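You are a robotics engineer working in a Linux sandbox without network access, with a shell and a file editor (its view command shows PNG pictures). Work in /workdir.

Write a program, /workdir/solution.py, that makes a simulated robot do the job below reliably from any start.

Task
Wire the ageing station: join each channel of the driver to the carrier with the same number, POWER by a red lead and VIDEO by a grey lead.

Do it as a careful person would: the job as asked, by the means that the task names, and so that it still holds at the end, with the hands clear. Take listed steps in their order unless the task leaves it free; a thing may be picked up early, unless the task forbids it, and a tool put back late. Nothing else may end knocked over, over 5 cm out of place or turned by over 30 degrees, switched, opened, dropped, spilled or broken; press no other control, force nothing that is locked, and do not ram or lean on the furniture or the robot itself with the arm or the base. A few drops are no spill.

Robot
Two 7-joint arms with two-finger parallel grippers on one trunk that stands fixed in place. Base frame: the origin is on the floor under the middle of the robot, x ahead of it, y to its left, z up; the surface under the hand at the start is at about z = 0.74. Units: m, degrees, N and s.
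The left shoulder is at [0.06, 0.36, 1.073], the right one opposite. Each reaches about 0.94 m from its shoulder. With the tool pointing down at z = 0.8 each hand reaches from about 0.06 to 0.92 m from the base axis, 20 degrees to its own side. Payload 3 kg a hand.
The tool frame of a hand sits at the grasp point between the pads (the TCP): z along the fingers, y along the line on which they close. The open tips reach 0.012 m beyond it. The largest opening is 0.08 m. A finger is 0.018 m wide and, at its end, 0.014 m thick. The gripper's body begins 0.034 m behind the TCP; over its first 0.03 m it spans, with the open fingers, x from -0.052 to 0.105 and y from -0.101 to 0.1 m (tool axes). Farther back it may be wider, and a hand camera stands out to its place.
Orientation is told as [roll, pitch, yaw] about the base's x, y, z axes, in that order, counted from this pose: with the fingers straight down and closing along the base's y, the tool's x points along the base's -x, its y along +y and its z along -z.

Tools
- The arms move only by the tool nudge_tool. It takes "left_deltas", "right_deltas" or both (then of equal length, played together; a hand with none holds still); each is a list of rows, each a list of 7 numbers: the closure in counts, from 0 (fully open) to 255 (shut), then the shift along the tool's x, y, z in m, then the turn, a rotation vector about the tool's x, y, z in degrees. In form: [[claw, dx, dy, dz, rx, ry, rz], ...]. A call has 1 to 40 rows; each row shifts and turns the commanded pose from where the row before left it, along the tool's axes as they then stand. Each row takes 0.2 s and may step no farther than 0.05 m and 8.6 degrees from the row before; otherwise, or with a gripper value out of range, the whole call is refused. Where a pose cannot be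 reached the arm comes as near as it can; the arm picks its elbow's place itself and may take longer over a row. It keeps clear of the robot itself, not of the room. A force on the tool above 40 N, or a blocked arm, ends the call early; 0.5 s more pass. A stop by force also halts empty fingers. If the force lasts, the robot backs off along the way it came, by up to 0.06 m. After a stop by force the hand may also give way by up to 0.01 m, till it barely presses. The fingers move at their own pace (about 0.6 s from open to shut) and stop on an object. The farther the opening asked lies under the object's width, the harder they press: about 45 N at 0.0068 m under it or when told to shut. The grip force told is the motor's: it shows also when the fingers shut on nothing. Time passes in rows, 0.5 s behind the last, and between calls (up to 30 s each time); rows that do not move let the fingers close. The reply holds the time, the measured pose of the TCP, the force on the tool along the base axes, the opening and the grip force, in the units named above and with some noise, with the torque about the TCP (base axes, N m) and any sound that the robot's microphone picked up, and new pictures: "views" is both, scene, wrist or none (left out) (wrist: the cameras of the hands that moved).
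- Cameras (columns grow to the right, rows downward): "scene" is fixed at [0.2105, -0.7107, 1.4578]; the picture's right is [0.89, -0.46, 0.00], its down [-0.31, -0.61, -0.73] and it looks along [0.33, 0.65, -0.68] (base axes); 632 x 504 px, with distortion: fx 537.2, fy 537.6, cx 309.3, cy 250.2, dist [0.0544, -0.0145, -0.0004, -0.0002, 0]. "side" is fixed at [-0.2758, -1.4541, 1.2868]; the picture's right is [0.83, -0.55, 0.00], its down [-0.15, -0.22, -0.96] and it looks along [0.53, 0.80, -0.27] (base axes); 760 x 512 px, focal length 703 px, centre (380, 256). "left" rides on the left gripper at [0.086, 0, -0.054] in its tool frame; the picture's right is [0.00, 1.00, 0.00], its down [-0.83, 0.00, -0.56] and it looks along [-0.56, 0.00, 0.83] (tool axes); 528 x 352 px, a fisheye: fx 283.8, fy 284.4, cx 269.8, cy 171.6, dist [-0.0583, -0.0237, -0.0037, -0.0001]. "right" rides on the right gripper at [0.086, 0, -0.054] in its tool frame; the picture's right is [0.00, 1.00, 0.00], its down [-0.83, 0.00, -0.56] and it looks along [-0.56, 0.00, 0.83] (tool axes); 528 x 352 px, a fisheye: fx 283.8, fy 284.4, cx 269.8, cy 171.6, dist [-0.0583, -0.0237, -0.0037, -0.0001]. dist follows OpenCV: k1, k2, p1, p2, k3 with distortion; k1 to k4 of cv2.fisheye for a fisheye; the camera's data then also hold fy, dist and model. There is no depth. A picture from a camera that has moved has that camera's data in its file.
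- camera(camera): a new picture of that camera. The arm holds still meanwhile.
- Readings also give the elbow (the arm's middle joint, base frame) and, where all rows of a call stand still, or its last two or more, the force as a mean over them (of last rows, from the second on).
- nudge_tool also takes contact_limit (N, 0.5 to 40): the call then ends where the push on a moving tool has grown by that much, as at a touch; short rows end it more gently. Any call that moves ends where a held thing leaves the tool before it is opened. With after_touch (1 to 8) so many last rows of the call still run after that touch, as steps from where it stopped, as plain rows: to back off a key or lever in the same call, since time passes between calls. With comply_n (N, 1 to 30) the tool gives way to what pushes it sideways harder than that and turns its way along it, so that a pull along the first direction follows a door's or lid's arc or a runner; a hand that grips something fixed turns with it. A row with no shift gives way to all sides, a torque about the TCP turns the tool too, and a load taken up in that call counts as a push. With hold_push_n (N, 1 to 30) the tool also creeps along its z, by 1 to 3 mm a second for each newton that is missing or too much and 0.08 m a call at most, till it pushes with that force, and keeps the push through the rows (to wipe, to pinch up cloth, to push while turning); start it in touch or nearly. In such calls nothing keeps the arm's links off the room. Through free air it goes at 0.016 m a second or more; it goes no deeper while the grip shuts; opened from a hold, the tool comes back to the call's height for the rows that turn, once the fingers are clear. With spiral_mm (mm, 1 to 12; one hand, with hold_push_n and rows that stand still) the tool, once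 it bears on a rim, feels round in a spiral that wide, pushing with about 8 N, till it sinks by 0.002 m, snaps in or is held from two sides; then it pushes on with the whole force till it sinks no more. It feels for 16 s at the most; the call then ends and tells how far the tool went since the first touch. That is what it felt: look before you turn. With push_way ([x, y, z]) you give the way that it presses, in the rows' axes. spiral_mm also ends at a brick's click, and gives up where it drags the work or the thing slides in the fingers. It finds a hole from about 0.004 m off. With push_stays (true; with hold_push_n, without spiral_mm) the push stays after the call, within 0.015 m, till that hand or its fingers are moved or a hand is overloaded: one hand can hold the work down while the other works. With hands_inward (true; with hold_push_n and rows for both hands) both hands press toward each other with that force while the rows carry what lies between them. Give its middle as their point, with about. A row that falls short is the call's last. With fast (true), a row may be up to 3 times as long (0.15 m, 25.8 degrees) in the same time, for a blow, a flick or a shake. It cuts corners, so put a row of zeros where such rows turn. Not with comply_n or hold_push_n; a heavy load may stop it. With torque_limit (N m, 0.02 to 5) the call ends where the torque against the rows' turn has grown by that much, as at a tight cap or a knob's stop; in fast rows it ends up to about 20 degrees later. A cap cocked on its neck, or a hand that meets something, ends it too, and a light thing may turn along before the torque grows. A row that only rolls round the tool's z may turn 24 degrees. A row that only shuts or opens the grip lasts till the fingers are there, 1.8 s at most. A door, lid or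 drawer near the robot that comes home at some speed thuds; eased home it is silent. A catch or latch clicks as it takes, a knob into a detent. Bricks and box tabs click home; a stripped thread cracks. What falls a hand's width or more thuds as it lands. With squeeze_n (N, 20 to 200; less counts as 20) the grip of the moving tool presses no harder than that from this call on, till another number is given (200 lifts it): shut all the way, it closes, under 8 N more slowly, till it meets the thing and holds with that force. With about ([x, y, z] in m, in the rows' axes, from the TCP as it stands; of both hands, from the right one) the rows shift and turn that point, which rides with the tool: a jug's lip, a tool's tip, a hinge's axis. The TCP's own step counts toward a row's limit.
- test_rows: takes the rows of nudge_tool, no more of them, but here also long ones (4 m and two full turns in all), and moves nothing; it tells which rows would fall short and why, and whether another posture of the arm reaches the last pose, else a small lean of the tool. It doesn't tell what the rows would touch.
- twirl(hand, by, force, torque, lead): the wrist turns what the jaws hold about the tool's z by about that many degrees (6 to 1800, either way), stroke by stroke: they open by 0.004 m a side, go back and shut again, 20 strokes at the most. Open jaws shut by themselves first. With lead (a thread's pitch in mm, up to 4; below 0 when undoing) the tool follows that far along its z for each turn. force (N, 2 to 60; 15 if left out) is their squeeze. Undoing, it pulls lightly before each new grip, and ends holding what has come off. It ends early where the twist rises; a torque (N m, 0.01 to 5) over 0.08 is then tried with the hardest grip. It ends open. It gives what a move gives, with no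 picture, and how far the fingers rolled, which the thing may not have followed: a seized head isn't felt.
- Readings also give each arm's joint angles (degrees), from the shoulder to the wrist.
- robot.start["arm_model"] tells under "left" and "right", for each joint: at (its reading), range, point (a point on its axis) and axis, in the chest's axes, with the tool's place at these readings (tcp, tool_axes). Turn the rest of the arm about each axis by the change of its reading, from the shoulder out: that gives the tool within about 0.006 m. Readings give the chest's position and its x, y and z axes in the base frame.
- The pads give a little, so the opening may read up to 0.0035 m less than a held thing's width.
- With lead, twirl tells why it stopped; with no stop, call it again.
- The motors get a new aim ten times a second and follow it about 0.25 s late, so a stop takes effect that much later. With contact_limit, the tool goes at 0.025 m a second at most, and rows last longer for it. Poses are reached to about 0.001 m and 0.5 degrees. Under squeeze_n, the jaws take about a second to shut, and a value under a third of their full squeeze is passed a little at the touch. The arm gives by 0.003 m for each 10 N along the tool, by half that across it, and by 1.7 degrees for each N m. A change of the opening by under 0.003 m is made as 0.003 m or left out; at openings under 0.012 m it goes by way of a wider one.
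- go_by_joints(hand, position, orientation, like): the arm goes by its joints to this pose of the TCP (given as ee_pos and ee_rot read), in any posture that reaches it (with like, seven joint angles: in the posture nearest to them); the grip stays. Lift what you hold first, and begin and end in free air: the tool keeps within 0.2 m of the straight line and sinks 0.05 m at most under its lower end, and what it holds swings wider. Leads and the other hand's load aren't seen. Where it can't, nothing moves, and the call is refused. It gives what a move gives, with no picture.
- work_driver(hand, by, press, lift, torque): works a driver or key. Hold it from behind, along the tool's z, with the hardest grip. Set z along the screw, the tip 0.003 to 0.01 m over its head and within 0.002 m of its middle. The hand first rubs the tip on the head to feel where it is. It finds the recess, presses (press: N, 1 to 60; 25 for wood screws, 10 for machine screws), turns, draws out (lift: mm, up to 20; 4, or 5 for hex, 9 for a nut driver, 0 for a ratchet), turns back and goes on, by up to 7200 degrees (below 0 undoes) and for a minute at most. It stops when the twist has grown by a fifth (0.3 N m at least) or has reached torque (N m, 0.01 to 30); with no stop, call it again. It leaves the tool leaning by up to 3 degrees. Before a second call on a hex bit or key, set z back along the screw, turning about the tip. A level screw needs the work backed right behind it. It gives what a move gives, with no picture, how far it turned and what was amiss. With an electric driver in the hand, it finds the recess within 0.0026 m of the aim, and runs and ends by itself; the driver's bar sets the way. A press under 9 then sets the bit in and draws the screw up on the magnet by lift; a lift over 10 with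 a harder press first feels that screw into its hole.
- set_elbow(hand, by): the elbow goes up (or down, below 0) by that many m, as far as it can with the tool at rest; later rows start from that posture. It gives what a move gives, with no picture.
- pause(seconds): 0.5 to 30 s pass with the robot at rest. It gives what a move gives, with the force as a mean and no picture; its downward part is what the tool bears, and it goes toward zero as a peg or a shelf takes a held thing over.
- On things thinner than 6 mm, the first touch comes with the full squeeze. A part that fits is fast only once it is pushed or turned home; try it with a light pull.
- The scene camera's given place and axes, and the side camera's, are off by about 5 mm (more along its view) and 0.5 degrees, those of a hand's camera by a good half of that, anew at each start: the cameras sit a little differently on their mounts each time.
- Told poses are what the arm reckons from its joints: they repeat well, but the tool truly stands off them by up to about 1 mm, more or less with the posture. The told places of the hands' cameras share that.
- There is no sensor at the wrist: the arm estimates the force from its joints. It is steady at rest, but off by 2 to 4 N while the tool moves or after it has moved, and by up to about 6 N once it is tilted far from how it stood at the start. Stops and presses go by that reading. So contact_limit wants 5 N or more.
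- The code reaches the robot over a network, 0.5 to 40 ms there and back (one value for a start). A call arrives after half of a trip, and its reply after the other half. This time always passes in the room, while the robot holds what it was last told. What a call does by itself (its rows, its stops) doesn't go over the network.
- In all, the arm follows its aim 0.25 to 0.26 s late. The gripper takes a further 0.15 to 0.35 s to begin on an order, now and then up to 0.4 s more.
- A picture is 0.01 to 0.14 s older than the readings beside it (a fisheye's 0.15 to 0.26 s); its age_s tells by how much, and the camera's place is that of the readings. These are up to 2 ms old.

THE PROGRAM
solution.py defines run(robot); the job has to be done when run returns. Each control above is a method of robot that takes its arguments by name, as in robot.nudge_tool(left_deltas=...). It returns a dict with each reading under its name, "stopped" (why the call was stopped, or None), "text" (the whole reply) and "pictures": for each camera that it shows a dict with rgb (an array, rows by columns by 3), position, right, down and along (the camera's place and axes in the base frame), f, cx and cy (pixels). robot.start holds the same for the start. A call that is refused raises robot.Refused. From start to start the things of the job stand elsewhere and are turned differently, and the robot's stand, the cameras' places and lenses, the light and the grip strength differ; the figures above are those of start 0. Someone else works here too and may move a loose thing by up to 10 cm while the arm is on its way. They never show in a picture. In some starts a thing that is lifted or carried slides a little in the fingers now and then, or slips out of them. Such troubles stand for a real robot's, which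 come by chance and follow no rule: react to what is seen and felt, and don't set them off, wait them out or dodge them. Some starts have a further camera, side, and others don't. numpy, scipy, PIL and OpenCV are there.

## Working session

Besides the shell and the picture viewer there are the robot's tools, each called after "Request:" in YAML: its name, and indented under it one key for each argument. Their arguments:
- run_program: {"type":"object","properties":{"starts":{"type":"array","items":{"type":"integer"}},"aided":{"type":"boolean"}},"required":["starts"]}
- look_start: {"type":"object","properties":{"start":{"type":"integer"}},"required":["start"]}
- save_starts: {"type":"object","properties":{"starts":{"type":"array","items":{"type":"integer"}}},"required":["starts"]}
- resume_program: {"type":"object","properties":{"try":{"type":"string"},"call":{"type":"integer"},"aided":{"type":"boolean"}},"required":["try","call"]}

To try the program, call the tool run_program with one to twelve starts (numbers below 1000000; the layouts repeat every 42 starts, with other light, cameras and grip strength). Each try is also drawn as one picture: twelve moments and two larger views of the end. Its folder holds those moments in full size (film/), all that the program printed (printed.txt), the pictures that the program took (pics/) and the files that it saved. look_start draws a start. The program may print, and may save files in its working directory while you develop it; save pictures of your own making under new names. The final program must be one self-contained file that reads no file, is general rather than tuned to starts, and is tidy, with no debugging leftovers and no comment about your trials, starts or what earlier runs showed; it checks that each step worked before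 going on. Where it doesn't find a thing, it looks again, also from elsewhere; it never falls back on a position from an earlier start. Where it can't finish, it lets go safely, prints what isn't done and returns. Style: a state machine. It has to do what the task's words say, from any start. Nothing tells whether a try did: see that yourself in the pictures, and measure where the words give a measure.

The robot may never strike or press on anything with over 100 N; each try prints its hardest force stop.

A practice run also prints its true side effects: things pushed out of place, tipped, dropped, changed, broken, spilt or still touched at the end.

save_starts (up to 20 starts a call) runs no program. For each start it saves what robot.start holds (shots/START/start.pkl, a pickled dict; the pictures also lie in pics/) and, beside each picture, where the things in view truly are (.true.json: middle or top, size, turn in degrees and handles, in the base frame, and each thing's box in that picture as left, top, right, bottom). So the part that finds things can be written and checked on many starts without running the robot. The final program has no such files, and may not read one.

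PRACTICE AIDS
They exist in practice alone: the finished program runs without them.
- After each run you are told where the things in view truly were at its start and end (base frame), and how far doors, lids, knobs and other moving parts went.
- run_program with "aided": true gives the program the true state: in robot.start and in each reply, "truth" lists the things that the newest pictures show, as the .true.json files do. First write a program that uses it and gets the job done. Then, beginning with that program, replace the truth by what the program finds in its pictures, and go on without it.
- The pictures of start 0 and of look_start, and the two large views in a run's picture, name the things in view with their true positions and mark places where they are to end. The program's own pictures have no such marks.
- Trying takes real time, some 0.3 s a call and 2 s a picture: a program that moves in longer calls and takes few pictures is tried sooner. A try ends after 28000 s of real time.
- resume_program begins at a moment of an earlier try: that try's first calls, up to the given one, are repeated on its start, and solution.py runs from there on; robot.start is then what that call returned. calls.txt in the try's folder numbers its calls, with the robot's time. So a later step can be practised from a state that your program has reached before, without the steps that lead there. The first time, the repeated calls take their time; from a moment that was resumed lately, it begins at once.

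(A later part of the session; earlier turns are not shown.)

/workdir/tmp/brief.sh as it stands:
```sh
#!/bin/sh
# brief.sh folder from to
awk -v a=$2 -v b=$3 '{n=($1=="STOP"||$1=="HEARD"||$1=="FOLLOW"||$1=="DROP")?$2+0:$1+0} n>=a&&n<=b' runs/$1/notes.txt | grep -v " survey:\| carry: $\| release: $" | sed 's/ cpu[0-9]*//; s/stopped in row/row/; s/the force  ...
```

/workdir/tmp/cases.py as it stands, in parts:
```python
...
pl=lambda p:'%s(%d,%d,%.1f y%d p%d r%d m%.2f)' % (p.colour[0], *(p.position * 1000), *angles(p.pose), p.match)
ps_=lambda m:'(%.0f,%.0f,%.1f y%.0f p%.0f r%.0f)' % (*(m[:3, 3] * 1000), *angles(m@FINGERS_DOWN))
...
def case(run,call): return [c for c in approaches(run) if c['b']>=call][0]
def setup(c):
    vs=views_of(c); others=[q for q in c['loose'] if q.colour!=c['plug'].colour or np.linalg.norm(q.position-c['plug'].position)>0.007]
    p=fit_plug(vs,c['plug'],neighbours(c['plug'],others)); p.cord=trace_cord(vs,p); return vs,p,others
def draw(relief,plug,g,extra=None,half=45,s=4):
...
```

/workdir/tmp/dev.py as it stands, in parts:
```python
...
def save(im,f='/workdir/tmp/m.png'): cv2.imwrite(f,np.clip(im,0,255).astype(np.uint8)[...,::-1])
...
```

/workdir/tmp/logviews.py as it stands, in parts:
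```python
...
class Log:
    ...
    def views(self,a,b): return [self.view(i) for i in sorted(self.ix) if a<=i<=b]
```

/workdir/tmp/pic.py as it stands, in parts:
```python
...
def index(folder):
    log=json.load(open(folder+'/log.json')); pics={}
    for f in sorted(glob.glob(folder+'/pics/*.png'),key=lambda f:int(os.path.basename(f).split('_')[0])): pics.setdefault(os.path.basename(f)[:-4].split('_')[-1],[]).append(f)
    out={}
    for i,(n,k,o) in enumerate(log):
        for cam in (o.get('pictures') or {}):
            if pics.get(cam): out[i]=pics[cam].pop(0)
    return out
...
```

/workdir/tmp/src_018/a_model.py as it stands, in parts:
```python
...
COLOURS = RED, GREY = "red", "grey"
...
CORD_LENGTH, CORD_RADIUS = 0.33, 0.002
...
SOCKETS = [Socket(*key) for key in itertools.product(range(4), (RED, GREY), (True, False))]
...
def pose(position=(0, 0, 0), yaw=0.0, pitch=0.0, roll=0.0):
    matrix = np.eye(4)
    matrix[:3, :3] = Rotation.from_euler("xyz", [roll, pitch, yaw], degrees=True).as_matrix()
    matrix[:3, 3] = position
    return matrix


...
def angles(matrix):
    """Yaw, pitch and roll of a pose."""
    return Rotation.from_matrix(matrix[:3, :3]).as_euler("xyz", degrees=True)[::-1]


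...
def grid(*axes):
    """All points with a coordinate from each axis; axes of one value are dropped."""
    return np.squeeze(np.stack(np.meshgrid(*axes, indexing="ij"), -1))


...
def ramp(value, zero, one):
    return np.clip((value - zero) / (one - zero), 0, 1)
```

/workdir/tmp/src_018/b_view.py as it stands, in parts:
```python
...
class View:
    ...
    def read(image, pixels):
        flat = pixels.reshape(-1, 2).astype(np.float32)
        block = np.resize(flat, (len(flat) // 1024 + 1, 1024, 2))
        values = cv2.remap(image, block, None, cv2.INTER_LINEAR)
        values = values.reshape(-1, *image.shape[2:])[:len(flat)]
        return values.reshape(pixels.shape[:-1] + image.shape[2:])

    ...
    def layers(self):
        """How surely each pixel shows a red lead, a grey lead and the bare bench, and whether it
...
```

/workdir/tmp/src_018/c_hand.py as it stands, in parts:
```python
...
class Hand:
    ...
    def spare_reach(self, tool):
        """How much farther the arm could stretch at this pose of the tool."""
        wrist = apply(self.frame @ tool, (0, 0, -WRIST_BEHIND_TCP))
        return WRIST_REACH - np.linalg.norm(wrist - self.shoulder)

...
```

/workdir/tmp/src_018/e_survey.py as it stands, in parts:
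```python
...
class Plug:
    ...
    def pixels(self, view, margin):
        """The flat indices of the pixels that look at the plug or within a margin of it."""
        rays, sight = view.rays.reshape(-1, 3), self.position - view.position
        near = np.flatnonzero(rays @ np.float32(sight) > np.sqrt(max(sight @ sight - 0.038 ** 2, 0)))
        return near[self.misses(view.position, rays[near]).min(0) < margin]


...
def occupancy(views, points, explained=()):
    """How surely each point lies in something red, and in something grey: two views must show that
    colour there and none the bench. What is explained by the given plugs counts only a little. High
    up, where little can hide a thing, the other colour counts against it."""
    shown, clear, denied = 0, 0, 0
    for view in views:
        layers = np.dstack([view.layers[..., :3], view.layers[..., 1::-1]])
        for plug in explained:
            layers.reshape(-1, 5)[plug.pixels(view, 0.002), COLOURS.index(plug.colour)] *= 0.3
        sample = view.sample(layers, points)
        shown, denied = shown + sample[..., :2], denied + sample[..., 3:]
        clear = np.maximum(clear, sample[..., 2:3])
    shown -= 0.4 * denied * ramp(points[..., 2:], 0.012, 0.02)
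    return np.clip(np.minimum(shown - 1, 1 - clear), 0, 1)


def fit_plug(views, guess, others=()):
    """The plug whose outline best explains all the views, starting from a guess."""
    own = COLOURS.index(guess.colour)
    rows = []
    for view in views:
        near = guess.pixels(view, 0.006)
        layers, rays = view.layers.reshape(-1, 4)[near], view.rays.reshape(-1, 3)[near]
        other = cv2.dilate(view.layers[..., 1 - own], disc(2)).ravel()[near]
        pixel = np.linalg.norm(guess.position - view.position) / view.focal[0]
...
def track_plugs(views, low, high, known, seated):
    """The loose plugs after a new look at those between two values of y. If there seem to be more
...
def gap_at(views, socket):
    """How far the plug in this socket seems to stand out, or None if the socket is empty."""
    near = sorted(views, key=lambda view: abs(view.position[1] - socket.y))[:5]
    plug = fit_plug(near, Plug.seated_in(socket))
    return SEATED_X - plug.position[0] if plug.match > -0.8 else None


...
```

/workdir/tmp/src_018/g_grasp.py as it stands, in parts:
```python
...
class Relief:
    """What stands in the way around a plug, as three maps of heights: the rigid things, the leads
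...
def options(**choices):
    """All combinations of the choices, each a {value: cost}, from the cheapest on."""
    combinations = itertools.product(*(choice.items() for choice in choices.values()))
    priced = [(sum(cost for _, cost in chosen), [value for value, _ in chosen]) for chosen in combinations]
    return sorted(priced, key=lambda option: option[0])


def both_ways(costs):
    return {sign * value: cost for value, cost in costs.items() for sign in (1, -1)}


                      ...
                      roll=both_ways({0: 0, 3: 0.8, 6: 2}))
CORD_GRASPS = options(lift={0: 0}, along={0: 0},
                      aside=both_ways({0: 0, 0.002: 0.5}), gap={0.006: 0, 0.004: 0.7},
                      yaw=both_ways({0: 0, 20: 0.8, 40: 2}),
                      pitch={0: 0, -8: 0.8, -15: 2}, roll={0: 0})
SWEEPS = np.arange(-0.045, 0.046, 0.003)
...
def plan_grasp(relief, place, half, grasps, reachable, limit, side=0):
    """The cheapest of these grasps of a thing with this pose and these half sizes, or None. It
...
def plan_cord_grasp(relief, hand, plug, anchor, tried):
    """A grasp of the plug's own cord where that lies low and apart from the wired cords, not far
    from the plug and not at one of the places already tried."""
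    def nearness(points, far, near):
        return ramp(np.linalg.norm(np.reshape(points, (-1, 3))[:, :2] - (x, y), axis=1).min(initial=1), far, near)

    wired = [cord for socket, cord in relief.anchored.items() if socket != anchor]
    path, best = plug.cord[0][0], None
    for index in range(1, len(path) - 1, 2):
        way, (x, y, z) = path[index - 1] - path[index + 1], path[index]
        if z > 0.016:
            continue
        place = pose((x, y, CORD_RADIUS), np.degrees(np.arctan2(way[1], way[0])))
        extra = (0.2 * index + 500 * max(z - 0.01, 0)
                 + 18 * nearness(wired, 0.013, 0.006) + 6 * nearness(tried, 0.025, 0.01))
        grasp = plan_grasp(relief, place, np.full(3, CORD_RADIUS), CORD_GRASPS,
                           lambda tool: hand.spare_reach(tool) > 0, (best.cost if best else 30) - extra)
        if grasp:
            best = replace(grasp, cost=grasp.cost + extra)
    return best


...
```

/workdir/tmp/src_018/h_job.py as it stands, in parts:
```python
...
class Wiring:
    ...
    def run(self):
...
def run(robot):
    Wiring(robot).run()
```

```bash
cd /workdir; for s in 67 76 75; do tail -12 runs/018_start$s/printed.txt | cut -c1-200; done; sh tmp/brief.sh 018_start60 480 800 200
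```

```text
481-480 t904 choose: left g(-125,261,7.2 y63 p0 r2 m0.75) -> C1g
481-483 t920 approach: g(-124,261,6.8 y64 p-1 r6 m0.77) grasp (-125.6,259.7,14.0 y64.1 p0.0 r0.0) o26 c0.0 s0
484-488 t929 pick:  w15.0 held (2.0,0.0,-9.2 y0.0 p0.1 r0.0)
490-492 t940 line_up: -10.4:2 -5.7:-0 -3.4:0 off [-0.1  0.1]
493-502 t949 push: -1.1:2 -0.0:2 0.9:5 1.8:8 4.5:6 5.3:11 5.9:14 6.9:18 8.6:18 11.1:19 off [0.  0.6] SNAP
503-503 t950 bed_in: 11.1:24 off [0.  0.6]
507-507 t960 rise: 
508-507 t960 choose: left r(38,384,5.6 y22 p-4 r-3 m0.65) -> D1r
518-520 t982 approach: r(37,385,8.6 y23 p-7 r-5 m0.68) grasp (35.1,385.6,20.3 y23.4 p0.0 r-6.0) o17 c4.5 s0
521-525 t993 pick:  w10.6 held (1.7,0.0,-12.5 y0.0 p-6.3 r0.0)
528-530 t1016 line_up: -9.5:0 -6.0:1 -4.0:0 off [ 0.8 -0.4]
531-533 t1019 push: -3.5:4 -3.7:10 -3.6:15 off [-0.7 -0.7]
     STOP 535 row 2: it sank and bears again, or is held from two sides; the commanded pose is now the measured one
534-535 t1032 feel: -4.1:2 1.2:2 off [0.9 4.2]
536-542 t1038 push: 1.0:10 1.1:14 1.1:20 3.9:19 4.3:25 4.6:32 5.7:32 off [0.7 3. ] SNAP
543-543 t1039 bed_in: 6.4:33 off [0.7 2.8]
547-547 t1048 rise: 
548-547 t1048 choose: left r(21,427,6.9 y22 p-3 r-1 m0.69) -> C1r
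566-568 t1084 approach: r(-14,336,7.1 y56 p-3 r-9 m0.78) no grasp
569-568 t1084 pull_free: r(-14,336,7.1 y56 p-3 r-9 m0.78) no grasp w79.6
569-568 t1084 let_go: 
569-569 t1093 rise: 
579-581 t1115 approach: r(-15,336,7.4 y56 p-2 r-9 m0.79) no grasp
582-581 t1115 pull_free: r(-15,336,7.4 y56 p-2 r-9 m0.79) no grasp w79.6
582-581 t1115 let_go: 
582-582 t1123 rise: 
592-594 t1143 approach: r(-15,336,7.1 y56 p-2 r-9 m0.79) no grasp
595-594 t1143 pull_free: r(-15,336,7.1 y56 p-2 r-9 m0.79) no grasp w79.6
595-594 t1143 let_go: 
595-595 t1150 rise: 
605-607 t1172 approach: r(-14,336,6.9 y55 p-2 r-9 m0.79) no grasp
608-607 t1172 pull_free: r(-14,336,6.9 y55 p-2 r-9 m0.79) no grasp w79.6
608-607 t1172 let_go: 
608-608 t1180 rise: 
618-620 t1201 approach: r(-14,336,6.9 y55 p-2 r-8 m0.79) no grasp
621-620 t1201 pull_free: r(-14,336,6.9 y55 p-2 r-8 m0.79) no grasp w79.6
621-620 t1201 let_go: 
621-621 t1209 rise: 
632-634 t1231 approach: r(-14,336,6.7 y55 p-2 r-8 m0.79) no grasp
635-634 t1231 pull_free: r(-14,336,6.7 y55 p-2 r-8 m0.79) no grasp w79.6
635-634 t1231 let_go: 
635-635 t1251 rise: 
645-647 t1276 approach: r(-15,336,7.4 y55 p-3 r-8 m0.78) no grasp
648-647 t1276 pull_free: r(-15,336,7.4 y55 p-3 r-8 m0.78) no grasp w79.6
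648-647 t1276 let_go: 
648-648 t1283 rise: 
658-660 t1303 approach: r(-14,336,7.1 y55 p-3 r-8 m0.78) no grasp
661-660 t1303 pull_free: r(-14,336,7.1 y55 p-3 r-8 m0.78) no grasp w79.6
661-660 t1303 let_go: 
661-661 t1313 rise: 
671-673 t1332 approach: r(-15,336,7.4 y55 p-2 r-9 m0.78) no grasp
674-673 t1332 pull_free: r(-15,336,7.4 y55 p-2 r-9 m0.78) no grasp w79.6
674-673 t1332 let_go: 
674-674 t1338 rise: 
684-686 t1358 approach: r(-14,336,7.1 y55 p-3 r-8 m0.78) no grasp
687-686 t1358 pull_free: r(-14,336,7.1 y55 p-3 r-8 m0.78) no grasp w79.6
687-686 t1358 let_go: 
687-687 t1365 rise: 
697-699 t1384 approach: r(-14,336,7.2 y55 p-3 r-11 m0.78) no grasp
700-699 t1384 pull_free: r(-14,336,7.2 y55 p-3 r-11 m0.78) no grasp w79.6
700-699 t1384 let_go: 
700-700 t1395 rise: 
711-713 t1418 approach: r(-14,336,7.1 y55 p-3 r-10 m0.77) no grasp
714-713 t1418 pull_free: r(-14,336,7.1 y55 p-3 r-10 m0.77) no grasp w79.6
714-713 t1418 let_go: 
714-714 t1428 rise: 
724-726 t1452 approach: r(-14,336,6.7 y55 p-3 r-10 m0.78) no grasp
727-726 t1452 pull_free: r(-14,336,6.7 y55 p-3 r-10 m0.78) no grasp w79.6
727-726 t1452 let_go: 
727-727 t1460 rise: 
737-739 t1480 approach: r(-14,336,7.1 y55 p-3 r-10 m0.77) no grasp
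740-739 t1480 pull_free: r(-14,336,7.1 y55 p-3 r-10 m0.77) no grasp w79.6
740-739 t1480 let_go: 
740-740 t1491 rise: 
750-752 t1512 approach: r(-14,336,7.2 y55 p-3 r-10 m0.78) no grasp
753-752 t1512 pull_free: r(-14,336,7.2 y55 p-3 r-10 m0.78) no grasp w79.6
753-752 t1512 let_go: 
753-753 t1522 rise: 
763-765 t1541 approach: r(-14,336,6.8 y56 p-3 r-11 m0.77) no grasp
766-765 t1541 pull_free: r(-14,336,6.8 y56 p-3 r-11 m0.77) no grasp w79.6
766-765 t1541 let_go: 
766-766 t1548 rise: 
777-779 t1571 approach: r(-14,336,7.2 y55 p-3 r-11 m0.77) no grasp
780-779 t1571 pull_free: r(-14,336,7.2 y55 p-3 r-11 m0.77) no grasp w79.6
780-779 t1571 let_go: 
780-780 t1578 rise: 
790-789 t1590 choose: 
790-790 t1597 finish: 
791-790 t1597 report: 
```

```bash
cd /workdir; for s in 67 76 75; do ls runs/018_start$s; cat runs/018_start$s/printed.txt | head; tail -3 runs/018_start$s/calls.txt | cut -c1-300; done; ls runs/018_start67/pics | tail -3
```

```text
calls.txt
film
film.png
pics
printed.txt
solution.py
79 96.9 s nudge_tool
80 98.3 s pause
81 98.7 s camera
calls.txt
film
film.png
pics
printed.txt
solution.py
76 87.9 s nudge_tool
77 89.0 s pause
78 89.0 s camera
calls.txt
film
film.png
pics
printed.txt
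solution.py
79 86.2 s nudge_tool
80 87.3 s pause
81 87.3 s camera
093_left.png
097_left.json
097_left.png
```

```bash
cd /workdir; free -m; cat /sys/fs/cgroup/memory.max /sys/fs/cgroup/memory.peak /sys/fs/cgroup/memory.events 2>/dev/null; dmesg 2>/dev/null | tail -5; cat > tmp/t23.py <<'E'
exec(open('/workdir/tmp/cases.py').read())
import resource,tracemalloc
L=Log('/workdir/runs/018_start60',globals())
l=[l for l in L.notes if 'overview:' in l][0]; a,b=map(int,l.split()[0].split('-'))
print(resource.getrusage(0).ru_maxrss/1024)
vs=L.views(a,b); t=time.process_time()
g={s:gap_at(vs,s) for s in SOCKETS}
print(resource.getrusage(0).ru_maxrss/1024,time.process_time()-t)
ps=track_plugs(vs,-0.5,0.5,[],set())
print(resource.getrusage(0).ru_maxrss/1024,time.process_time()-t,len(ps)); print(sorted(pl(p) for p in ps))
E
python tmp/t23.py; cat src/d_rig.py
```

```text
               total        used        free      shared  buff/cache   available
Mem:            3984         347        3545          13         320        3637
Swap:              0           0           0
169.23046875
234.15234375 5.153602146000001
792.0390625 31.649163099999996 16
['g(-117,222,7.6 y19 p0 r0 m0.58)', 'g(-133,265,8.1 y19 p-2 r-7 m0.64)', 'g(-44,120,8.9 y-1 p-4 r-7 m0.58)', 'g(-45,74,8.7 y-1 p-3 r-6 m0.49)', 'g(-64,-127,8.6 y-34 p-2 r4 m0.62)', 'g(-83,-400,8.0 y7 p-1 r8 m0.60)', 'g(-89,-354,7.7 y7 p-1 r-6 m0.65)', 'g(-90,-165,8.8 y-34 p-2 r-4 m0.61)', 'r(-110,-36,7.6 y-8 p-2 r-5 m0.67)', 'r(-117,-277,7.5 y6 p-2 r-1 m0.74)', 'r(-118,-82,7.9 y-9 p-1 r5 m0.74)', 'r(-122,-231,7.6 y6 p-1 r4 m0.74)', 'r(-127,121,6.7 y0 p0 r-7 m0.76)', 'r(-128,167,7.2 y1 p-2 r0 m0.73)', 'r(21,427,6.3 y22 p-3 r6 m0.70)', 'r(38,384,5.9 y22 p-3 r0 m0.64)']

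# ---------------------------------------------------------------- finding the boxes

def top_pattern(x, y):
    """Where the tops of the boxes are red (POWER labels) and where they are blue."""
    red, blue = np.zeros(x.shape, bool), np.zeros(x.shape, bool)
    for socket in SOCKETS:
        if socket.colour == RED:
            red |= (abs(x - 0.009) < 0.005) & (abs(y - socket.y) < 0.014)
    for centre in CHANNEL_Y:
        blue |= (abs(x - 0.032) < 0.014) & (abs(y - centre) < 0.027) & (abs(y - centre) > 0.006)
    for centre in CARRIER_Y:
        top = (abs(x - 0.026) < 0.026) & (abs(y - centre) < CARRIER_HALF_WIDTH)
        blue |= top & ~((abs(x - 0.032) < 0.014) & (abs(y - centre) < 0.02)) & ~red
    return np.dstack([red, 0.6 * blue]).astype(np.float32)


def locate_rig(views):
    """The rig's pose in the frame of these views, and how well its pattern fits (up to 1)."""
    cell = 0.002
    xs, ys = np.arange(0.4, 1.05, cell), np.arange(-0.75, 0.75, cell)
    points = grid(xs, ys, [BOX_HEIGHT])
    total, weight = 0, 1e-6
    for view in views:
        smooth = cv2.GaussianBlur(view.rgb, (0, 0), 0.8)
        blueness = smooth[..., 2] / (smooth[..., 1] + 4)
        layers = np.dstack([ramp(view.warmth, 0.06, 0.25), 0.6 * ramp(blueness, 1.05, 1.2),
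                            np.ones_like(blueness)])
        nearness = np.linalg.norm(points - view.position, axis=-1, keepdims=True) ** -4
        seen = view.sample(layers, points) * nearness
        total, weight = total + seen[..., :2], weight + seen[..., 2:]
    top = (total / weight).astype(np.float32)
    offsets = grid(np.arange(-45, 46) * cell, np.arange(-190, 191) * cell, [0])
    best = (0, None)
    for yaw in np.arange(-8, 8.1, 0.5):
        local = apply(pose(yaw=-yaw), offsets)
        pattern = cv2.GaussianBlur(top_pattern(local[..., 0], local[..., 1]), (0, 0), 1)
        fit = cv2.matchTemplate(top, pattern, cv2.TM_CCOEFF_NORMED)
        _, score, _, (column, row) = cv2.minMaxLoc(fit)
        if score > best[0]:
            best = (score, pose((xs[row + 45], ys[column + 190], 0), yaw))
    return best[1], best[0]


HOLE_CELL = 0.0002


@functools.lru_cache(maxsize=2)
def hole_pattern(colour):
    reach = 32 if colour == RED else 46
    z, y = np.mgrid[-34:35, -reach:reach + 1] * HOLE_CELL
    hole = np.hypot(y, z) < 0.0035 if colour == RED else (abs(y) < 0.007) & (abs(z) < 0.0048)
    return cv2.GaussianBlur(1 - hole.astype(np.float32), (0, 0), 1.5)


def find_hole(view, colour, expected, search):
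    """Where the socket's dark opening shows on the plane of the front, or None."""
    pattern = hole_pattern(colour)
    margin = round(search / HOLE_CELL)
    up, across = ((np.arange(n + 2 * margin) - n // 2 - margin) * HOLE_CELL for n in pattern.shape)
    points = expected + grid([0], across, up).swapaxes(0, 1)
    sight = expected - view.position
    if sight[0] < 0.55 * np.linalg.norm(sight) or not view.shows(points):
        return None
    fit = cv2.matchTemplate(view.sample(view.rgb, points).mean(-1), pattern, cv2.TM_CCOEFF_NORMED)
    row, column = np.unravel_index(fit.argmax(), fit.shape)
    if fit.max() < 0.72 or not (0 < row < 2 * margin and 0 < column < 2 * margin):
        return None
    peak = [index - margin + (a - c) / (2 * (a - 2 * b + c) - 1e-9) for index, (a, b, c) in
            ((column, fit[row, column - 1:column + 2]), (row, fit[row - 1:row + 2, column]))]
    return expected + np.array([0, *peak]) * HOLE_CELL


def calibrate(hand, views):
    """Fit the camera's mount, the rig frame and the carriers' places to the sockets in the views.
    Tells how many sockets agree with the fit."""
    first_frame = hand.frame
    spread = np.array([0.003] * 3 + [0.3] * 3 + [0.01] * 3 + [2.0] + [0.0015] * 8)

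    def adopt(values):
        values = values * spread
        hand.mount = pose(values[:3], *values[3:6])
        hand.frame = first_frame @ pose(values[6:9], values[9])
        hand.carrier_offsets[:, :2] = values[10:].reshape(4, 2)
        for view in views:
            view.place(hand.frame, hand.mount)

    def errors(values):
        adopt(values)
        misses = [view.project(hand.socket_position(socket)) - pixel for view, socket, pixel in seen]
        return np.concatenate([*misses, 0.4 * values])

    values = np.zeros(len(spread))
    for search in (0.014, 0.004):
        adopt(values)
        holes = [(view, socket, find_hole(view, socket.colour, hand.socket_position(socket), search))
                 for view in views for socket in SOCKETS]
        seen = [(view, socket, view.project(hole)) for view, socket, hole in holes if hole is not None]
        values = optimize.least_squares(errors, values, loss="soft_l1", f_scale=0.7).x
    misses = errors(values)[:2 * len(seen)].reshape(-1, 2)
    return int((np.linalg.norm(misses, axis=1) < 1.5).sum())
```

```bash
cd /workdir; python - <<'E'
def sub(f,a,b):
    s=open(f).read(); assert s.count(a)==1,(f,a,s.count(a)); open(f,'w').write(s.replace(a,b))
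S='src/e_survey.py'
s=open(S).read(); a=s.index("    shown, clear, denied = 0, 0, 0\n"); b=s.index("def fit_plug")
s=s[:a]+'''    pictures = [np.dstack([view.layers[..., :3], view.layers[..., 1::-1]]) for view in views]
    for (view, picture), plug in itertools.product(zip(views, pictures), explained):
        picture.reshape(-1, 5)[plug.pixels(view, 0.002), COLOURS.index(plug.colour)] *= 0.3

    def judge(batch):
        shown, room = np.zeros((len(batch), 2)), np.ones((len(batch), 1))
        height = ramp(batch[:, 2:], 0.012, 0.02)
        for view, picture in zip(views, pictures):
            left = np.flatnonzero(room > 0.01)
            if len(left):
                sample = view.sample(picture, batch[left])
                shown[left] += sample[:, :2] - 0.4 * sample[:, 3:] * height[left]
                room[left] = np.minimum(room[left], 1 - sample[:, 2:3])
        return np.float32(np.clip(np.minimum(shown - 1, room), 0, 1))

    batches = np.array_split(points.reshape(-1, 3), points.size // 100000 + 1)
    return np.concatenate([judge(batch) for batch in batches]).reshape(*points.shape[:-1], 2)


'''+s[b:]
open(S,'w').write(s)
sub('src/a_model.py','np.meshgrid(*axes, indexing="ij")','np.meshgrid(*axes, indexing="ij", copy=False)')
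E
python tmp/t23.py; cat tmp/t18.py; cat tmp/multi.py
```

```text
169.41796875
234.52734375 5.442803671000001
480.078125 31.785102342000002 16
['g(-117,222,7.6 y19 p0 r0 m0.58)', 'g(-133,265,8.1 y19 p-2 r-7 m0.64)', 'g(-44,120,8.9 y-1 p-4 r-7 m0.58)', 'g(-45,74,8.7 y-1 p-3 r-6 m0.49)', 'g(-64,-127,8.6 y-34 p-2 r4 m0.62)', 'g(-83,-400,8.0 y7 p-1 r8 m0.60)', 'g(-89,-354,7.7 y7 p-1 r-6 m0.65)', 'g(-90,-165,8.8 y-34 p-2 r-4 m0.61)', 'r(-110,-36,7.6 y-8 p-2 r-5 m0.67)', 'r(-117,-277,7.5 y6 p-2 r-1 m0.74)', 'r(-118,-82,7.9 y-9 p-1 r5 m0.74)', 'r(-122,-231,7.6 y6 p-1 r4 m0.74)', 'r(-127,121,6.7 y0 p0 r-7 m0.76)', 'r(-128,167,7.2 y1 p-2 r0 m0.73)', 'r(21,427,6.3 y22 p-3 r6 m0.70)', 'r(38,384,5.9 y22 p-3 r0 m0.64)']
exec(open('/workdir/tmp/cases.py').read())
out=[]
for run,call in (('016_start0',79),('016_start0',118),('016_start0',157),('016_start0',217),('014_start0',347),('014_start2',359),('014_start4',225),('014_start11',635)):
    c=case(run,call)
    if run[:3]=='016': c['seated']=case('014_start0',699)['seated']
    vs,p,others=setup(c); t=time.time()
    R=Relief(vs,p,others,c['seated']); t1=time.time()-t; g=plan_plug_grasp(R,vs[0].hand,p.settled(),c['sock'],12); cg=plan_cord_grasp(R,vs[0].hand,p,c['sock'].mate,[])
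    sh=plan_pull(R,p,shifted(cg.tool,(0,0,0.004)),c['sock'],c['sock'].mate if c['sock'].mate in c['seated'] else None)
    print(run,call,pl(p),'%.1fs %.1fs'%(t1,time.time()-t),g and 'c%.1f sweep %.0f'%(g.cost,np.linalg.norm((g.entry-g.tool)[:2,3])*1e3),'cord c%.1f %s pull %s'%(cg.cost,ps_(cg.tool),(sh*1e3).round()))
    cg.entry=shifted(cg.tool,sh); im=draw(R,p,g,cg,half=66,s=3).copy()
    cv2.polylines(im,[np.int32(((p.cord[0][0][:,:2]-p.position[:2])/0.002)[:,::-1]*3+198)],False,(255,255,255),1); out.append(im)
save(np.vstack([np.hstack(out[i:i+4]) for i in (0,4)]))
"""multi.py run:call ... options s c g crop"""
import sys,cv2,numpy as np
sys.path.insert(0,'/workdir/tmp')
from pic import index
opt=dict(a.split('=') for a in sys.argv[1:] if '=' in a); s=float(opt.get('s',1)); cols=int(opt.get('c',3)); ims=[]; cache={}
for a in sys.argv[1:]:
    if '=' in a: continue
    run,calls=a.split(':')
    ix=cache.setdefault(run,index('/workdir/runs/'+run))
    for c in calls.split(','):
        k=min(i for i in ix if i>=int(c)); im=cv2.imread(ix[k])
        if 'crop' in opt:
            x0,y0,x1,y1=map(int,opt['crop'].split(',')); im=im[y0:y1,x0:x1]
        im=cv2.resize(np.clip(im*float(opt.get('g',1.3)),0,255).astype(np.uint8),None,fx=s,fy=s,interpolation=cv2.INTER_CUBIC)
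        cv2.putText(im,run.split('_')[1][5:]+':'+str(k),(4,16),0,0.55,(0,255,255),2); ims.append(im)
while len(ims)%cols: ims.append(ims[0]*0)
cv2.imwrite('/workdir/tmp/m.png',np.vstack([np.hstack(ims[i:i+cols]) for i in range(0,len(ims),cols)]))
```

```bash
cd /workdir; cat > tmp/t24.py <<'E'
exec(open('/workdir/tmp/cases.py').read())
import cProfile,pstats
L=Log('/workdir/runs/018_start60',globals())
l=[l for l in L.notes if 'overview:' in l][0]; a,b=map(int,l.split()[0].split('-'))
vs=L.views(a,b)
cProfile.run('ps=track_plugs(vs,-0.5,0.5,[],set())','/tmp/p')
pstats.Stats('/tmp/p').sort_stats('cumtime').print_stats(22)
E
python tmp/t24.py | cut -c1-140 | tail -28; python tmp/multi.py 018_start60:517,529,552,562,565,568 c=3; grep -n "^5[45][0-9]-\|^56[0-9]-" runs/018_start60/notes.txt | cut -c1-250
```

```text
   Ordered by: cumulative time
   List reduced from 346 to 22 due to restriction <22>

   ncalls  tottime  percall  cumtime  percall filename:lineno(function)
        1    0.000    0.000   19.325   19.325 {built-in method builtins.exec}
        1    0.000    0.000   19.325   19.325 <string>:1(<module>)
        1    0.002    0.002   19.325   19.325 <string>:678(track_plugs)
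        1    0.002    0.002   14.390   14.390 <string>:659(find_plugs)
       16    0.001    0.000    7.166    0.448 <string>:620(fit_any_way)
       32    0.046    0.001    7.162    0.224 <string>:585(fit_plug)
     8380    0.026    0.000    5.415    0.001 <string>:201(sample)
       48    0.638    0.013    5.140    0.107 <string>:730(trace_cord)
      720    0.042    0.000    3.967    0.006 <string>:722(cord_misfit)
        1    0.043    0.043    3.918    3.918 <string>:562(occupancy)
     8380    3.391    0.000    3.895    0.000 <string>:184(project)
     2064    0.033    0.000    3.808    0.002 <string>:610(errors)
     2096    0.262    0.000    3.798    0.002 <string>:603(outline)


148:543-543 t1039 cpu0 bed_in: 6.4:33 off [0.7 2.8]
149:544-546 t1043 cpu0 release: 
150:547-547 t1048 cpu0 rise: 
151:548-547 t1048 cpu0 choose: left r(21,427,6.9 y22 p-3 r-1 m0.69) -> C1r
152:548-556 t1060 cpu3 survey: 3+13 r(-14,335,6.6 y54 p-2 r0 m0.72)
153:557-556 t1060 cpu0 choose: left r(-14,335,6.6 y54 p-2 r0 m0.72) -> C1r
154:557-565 t1075 cpu3 survey: 3+13 r(-15,335,7.0 y55 p-4 r2 m0.74)
155:566-565 t1075 cpu0 choose: left r(-15,335,7.0 y55 p-4 r2 m0.74) -> C1r
156:566-568 t1084 cpu4 approach: r(-14,336,7.1 y56 p-3 r-9 m0.78) no grasp
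157:569-568 t1084 cpu0 pull_free: r(-14,336,7.1 y56 p-3 r-9 m0.78) no grasp w79.6
158:569-568 t1084 cpu0 let_go: 
159:569-569 t1093 cpu0 rise: 
```

View /workdir/tmp/m.png

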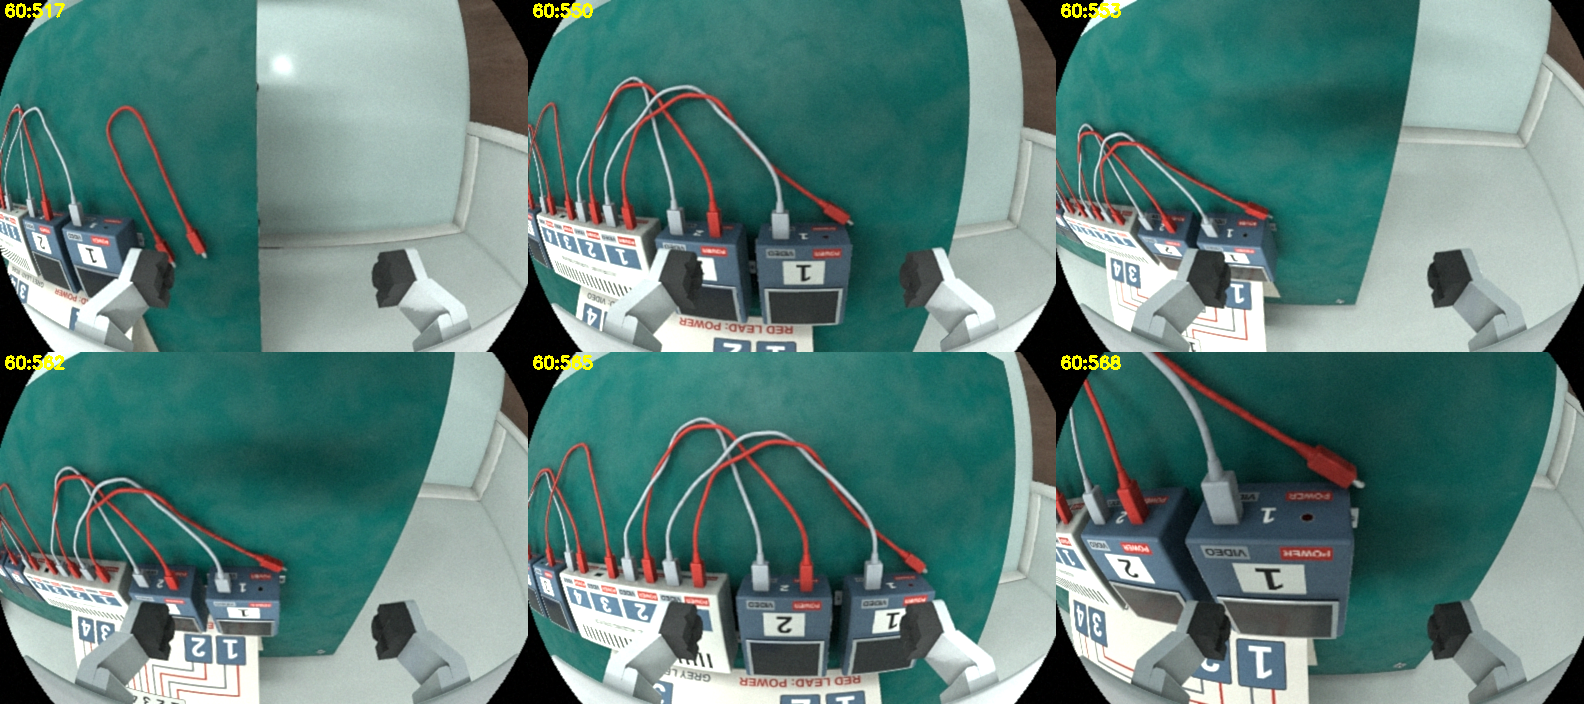

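```bash
cd /workdir; cat > tmp/t25.py <<'E'
exec(open('/workdir/tmp/cases.py').read())
c=case('018_start60',568); vs,p,others=setup(c); hand=vs[0].hand
R=Relief(vs,p,others,c['seated']); anchor=c['sock'].mate
wired=[cord for s,cord in R.anchored.items() if s!=anchor]; path=p.cord[0][0]
for i in range(1,len(path)-1,2):
    way,(x,y,z)=path[i-1]-path[i+1],path[i]
    place=pose((x,y,CORD_RADIUS),np.degrees(np.arctan2(way[1],way[0])))
    g=plan_grasp(R,place,np.full(3,CORD_RADIUS),CORD_GRASPS,lambda t:hand.spare_reach(t)>0,100)
    print(i,(path[i]*1e3).round(),'h%.0f'%angles(place)[0],'near %.0f'%(1e3*np.linalg.norm(np.reshape(wired,(-1,3))[:,:2]-(x,y),axis=1).min()),g and (round(g.cost,1),ps_(g.tool),g.opening))
save(draw(R,p,None,half=66,s=5))
E
python tmp/t25.py
```

```text
1 [-31. 313.   5.] h53 near 33 None
3 [-37. 305.   5.] h50 near 25 None
5 [-43. 297.   4.] h56 near 18 None
7 [-49. 289.   4.] h56 near 11 None
9 [-55. 281.   3.] h50 near 5 (np.float64(60.0), '(-53,279,12.0 y10 p0 r0)', np.float64(0.032))
11 [-61. 273.   2.] h50 near 2 (np.float64(48.7), '(-61,273,12.0 y10 p0 r0)', np.float64(0.028))
13 [-68. 265.   3.] h47 near 6 (np.float64(38.1), '(-69,267,12.0 y27 p0 r0)', np.float64(0.019))
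15 [-75. 258.   4.] h44 near 7 (np.float64(44.3), '(-76,260,12.0 y24 p0 r0)', np.float64(0.019))
17 [-82. 251.   5.] h41 near 7 (np.float64(50.7), '(-83,253,12.0 y21 p0 r0)', np.float64(0.019))
19 [-90. 245.   6.] h38 near 6 (np.float64(39.8), '(-91,247,12.0 y38 p0 r0)', np.float64(0.012))
21 [-97. 239.   7.] h38 near 5 (np.float64(37.8), '(-99,241,12.0 y38 p0 r0)', np.float64(0.012))
23 [-106.  234.    8.] h28 near 3 (np.float64(37.9), '(-106,234,12.0 y28 p0 r0)', np.float64(0.016))
25 [-114.  229.    9.] h34 near 2 (np.float64(34.4), '(-114,229,12.0 y34 p0 r0)', np.float64(0.012))
27 [-122.  223.   10.] h40 near 3 (np.float64(42.1), '(-121,221,12.0 y40 p0 r0)', np.float64(0.012))
29 [-130.  216.   11.] h43 near 4 (np.float64(40.5), '(-128,214,12.0 y43 p0 r0)', np.float64(0.012))
31 [-136.  209.   11.] h56 near 3 (np.float64(36.1), '(-135,208,12.0 y56 p0 r0)', np.float64(0.012))
```

View /workdir/tmp/m.png

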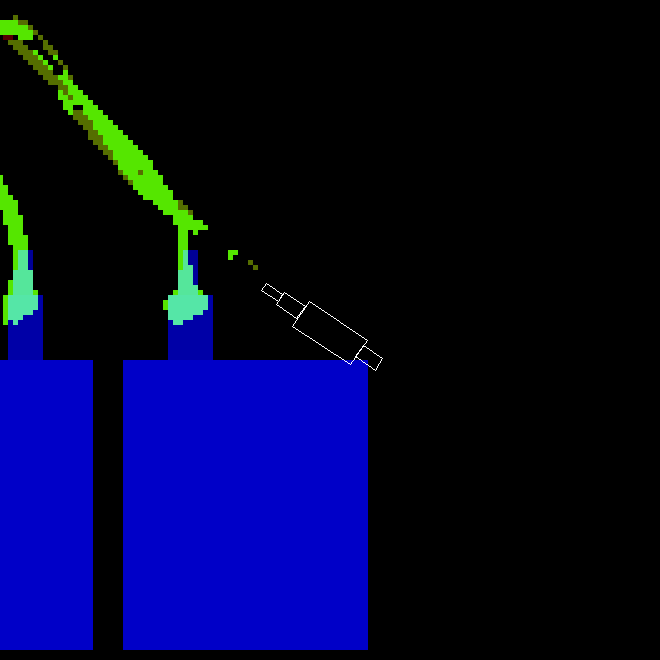

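```bash
cd /workdir; python - <<'E'
def sub(f,a,b):
    s=open(f).read(); assert s.count(a)==1,(f,a,s.count(a)); open(f,'w').write(s.replace(a,b))
G='src/g_grasp.py'
sub(G,'''CORD_GRASPS = options(lift={0: 0}, along={0: 0},
''','''CORD_GRASPS = options(lift={0: 0, 0.001: 0.4, 0.002: 1.2, 0.0045: 4}, along={0: 0},
''')
sub(G,"pitch={0: 0, -8: 0.8, -15: 2}, roll={0: 0})","pitch={0: 0, -8: 0.8, -15: 1.5}, roll=both_ways({0: 0, 6: 1, 13: 2}))")
sub(G,'''    for index in range(1, len(path) - 1, 2):
        way, (x, y, z) = path[index - 1] - path[index + 1], path[index]
''','''    for index in (0, *range(1, len(path) - 1, 2)):
        way, (x, y, z) = path[max(index - 1, 0)] - path[index + 1], path[index]
''')
sub(G,'''        grasp = plan_grasp(relief, place, np.full(3, CORD_RADIUS), CORD_GRASPS,
''','''        grasps = [grasp for grasp in CORD_GRASPS if index < 2 or grasp[1][0] <= CORD_RADIUS]
        grasp = plan_grasp(relief, place, np.full(3, CORD_RADIUS), grasps,
''')
E
sed -i "s/('016_start0',217)/('018_start60',568)/" tmp/t18.py; python tmp/t18.py; grep -h "pull_free:\|FAILED" runs/018_start{42,45,78,80,81,52,82}/notes.txt | cut -c1-200
```

```text
016_start0 79 r(-84,-41,7.2 y54 p3 r-7 m0.75) 1.9s 9.7s c8.8 sweep 0 cord c4.6 (-179,-103,13.0 y-39 p0 r0) pull [-45.  -3.   0.]
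016_start0 118 r(-71,-57,8.0 y41 p5 r-5 m0.81) 1.4s 11.9s c7.6 sweep 21 cord c4.6 (-176,-99,13.0 y-48 p0 r0) pull [-42. -17.   0.]
016_start0 157 r(-59,-68,9.4 y35 p-2 r-5 m0.74) 1.4s 13.2s None cord c4.6 (-170,-100,13.0 y-40 p0 r0) pull [-58.  15.   0.]
429-428 t769 cpu0 pull_free: r(-50,313,12.2 y53 p-5 r10 m0.60) no grasp w79.8
442-441 t797 cpu0 pull_free: r(-50,313,12.7 y53 p-6 r7 m0.59) no grasp w79.8
455-454 t834 cpu0 pull_free: r(-51,312,13.8 y51 p-4 r-12 m0.58) no grasp w22.0
468-470 t882 cpu0 pick:  w16.1 FAILED at (-66.3,324.9,33.6 y50.0 p8.0 r-2.7)
484-483 t909 cpu0 pull_free: r(-48,314,7.8 y51 p0 r-5 m0.71) no grasp w80.1
497-496 t948 cpu0 pull_free: r(-48,312,7.5 y52 p-3 r0 m0.67) no grasp w23.1
511-513 t993 cpu0 pick:  w26.9 FAILED at (-71.2,316.0,28.7 y68.6 p7.9 r-6.1)
528-527 t1024 cpu0 pull_free: r(-49,311,5.7 y52 p-2 r-10 m0.75) no grasp w80.1
541-543 t1063 cpu0 pick:  w27.3 FAILED at (-71.4,318.2,28.6 y67.1 p8.0 r-5.6)
95-101 t179 cpu0 pull_free: g(-122,227,7.1 y-6 p-1 r7 m0.77) grasp (-210.8,234.0,12.0 y-0.4 p0.0 r0.0) o16 c18.9 s0 w2.9
186-192 t424 cpu0 pull_free: g(-75,54,8.1 y-32 p-4 r0 m0.73) grasp (-191.5,130.2,12.0 y-29.3 p0.0 r0.0) o16 c20.4 s0 w1.9
607-611 t1223 cpu1 pick:  w21.1 FAILED at (-158.5,226.4,26.1 y-10.4 p-0.1 r0.1)
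625-631 t1273 cpu0 pull_free: g(-152,225,7.5 y-10 p-3 r-5 m0.77) grasp (-210.1,236.2,12.0 y-10.5 p0.0 r0.0) o16 c17.1 s0 w2.2
448-454 t908 cpu0 pull_free: g(-106,-153,9.1 y-13 p-5 r-14 m0.72) grasp (-203.4,-139.8,12.0 y1.9 p0.0 r0.0) o16 c18.8 s0 w2.5
634-633 t1269 cpu0 pull_free: g(-125,-269,10.9 y-89 p9 r-26 m0.78) no grasp w80.0
208-212 t410 cpu1 pick:  w16.8 FAILED at (-158.9,-163.0,27.0 y-29.4 p0.3 r0.2)
226-232 t467 cpu0 pull_free: r(-157,-164,7.6 y-30 p0 r3 m0.78) grasp (-222.3,-96.0,12.0 y-85.3 p0.0 r0.0) o16 c18.8 s0 w2.5
729-735 t1469 cpu0 pull_free: g(-92,53,6.6 y48 p-1 r-5 m0.75) grasp (-120.5,25.6,12.0 y48.1 p0.0 r0.0) o16 c16.9 s0 w2.3
858-862 t1703 cpu0 pull_free: r(-66,315,6.9 y64 p2 r0 m0.65) grasp (-119.0,210.0,12.0 y58.3 p0.0 r0.0) o12 c27.3 s0 w12.0
375-381 t736 cpu0 pull_free: g(10,-377,7.4 y-23 p-2 r0 m0.73) grasp (-115.8,-320.2,12.0 y-20.9 p0.0 r0.0) o16 c20.4 s0 w2.2
442-448 t881 cpu0 pull_free: g(-58,-320,7.3 y-67 p0 r-6 m0.62) grasp (-109.8,-214.1,12.0 y-59.5 p0.0 r0.0) o16 c19.6 s0 w2.4
513-516 t1018 cpu0 pick:  w20.9 FAILED at (-54.8,157.6,21.9 y-50.6 p-0.1 r6.1)
530-536 t1061 cpu0 pull_free: g(-54,156,6.4 y-50 p0 r8 m0.77) grasp (-95.3,198.8,12.0 y-38.7 p0.0 r0.0) o16 c17.1 s0 w2.4
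167-173 t308 cpu0 pull_free: r(-94,-59,8.1 y19 p-6 r0 m0.78) grasp (-177.3,-90.6,12.0 y25.1 p0.0 r0.0) o16 c18.4 s0 w2.7
636-635 t1216 cpu0 pull_free: g(-26,-360,7.4 y-58 p0 r-1 m0.76) no grasp w79.5
649-648 t1242 cpu0 pull_free: g(-26,-360,6.7 y-58 p0 r-1 m0.76) no grasp w79.5Traceback (most recent call last):
  File "/workdir/tmp/t18.py", line 8, in <module>
    sh=plan_pull(R,p,shifted(cg.tool,(0,0,0.004)),c['sock'],c['sock'].mate if c['sock'].mate in c['seated'] else None)
                             ^^^^^^^
AttributeError: 'NoneType' object has no attribute 'tool'
```

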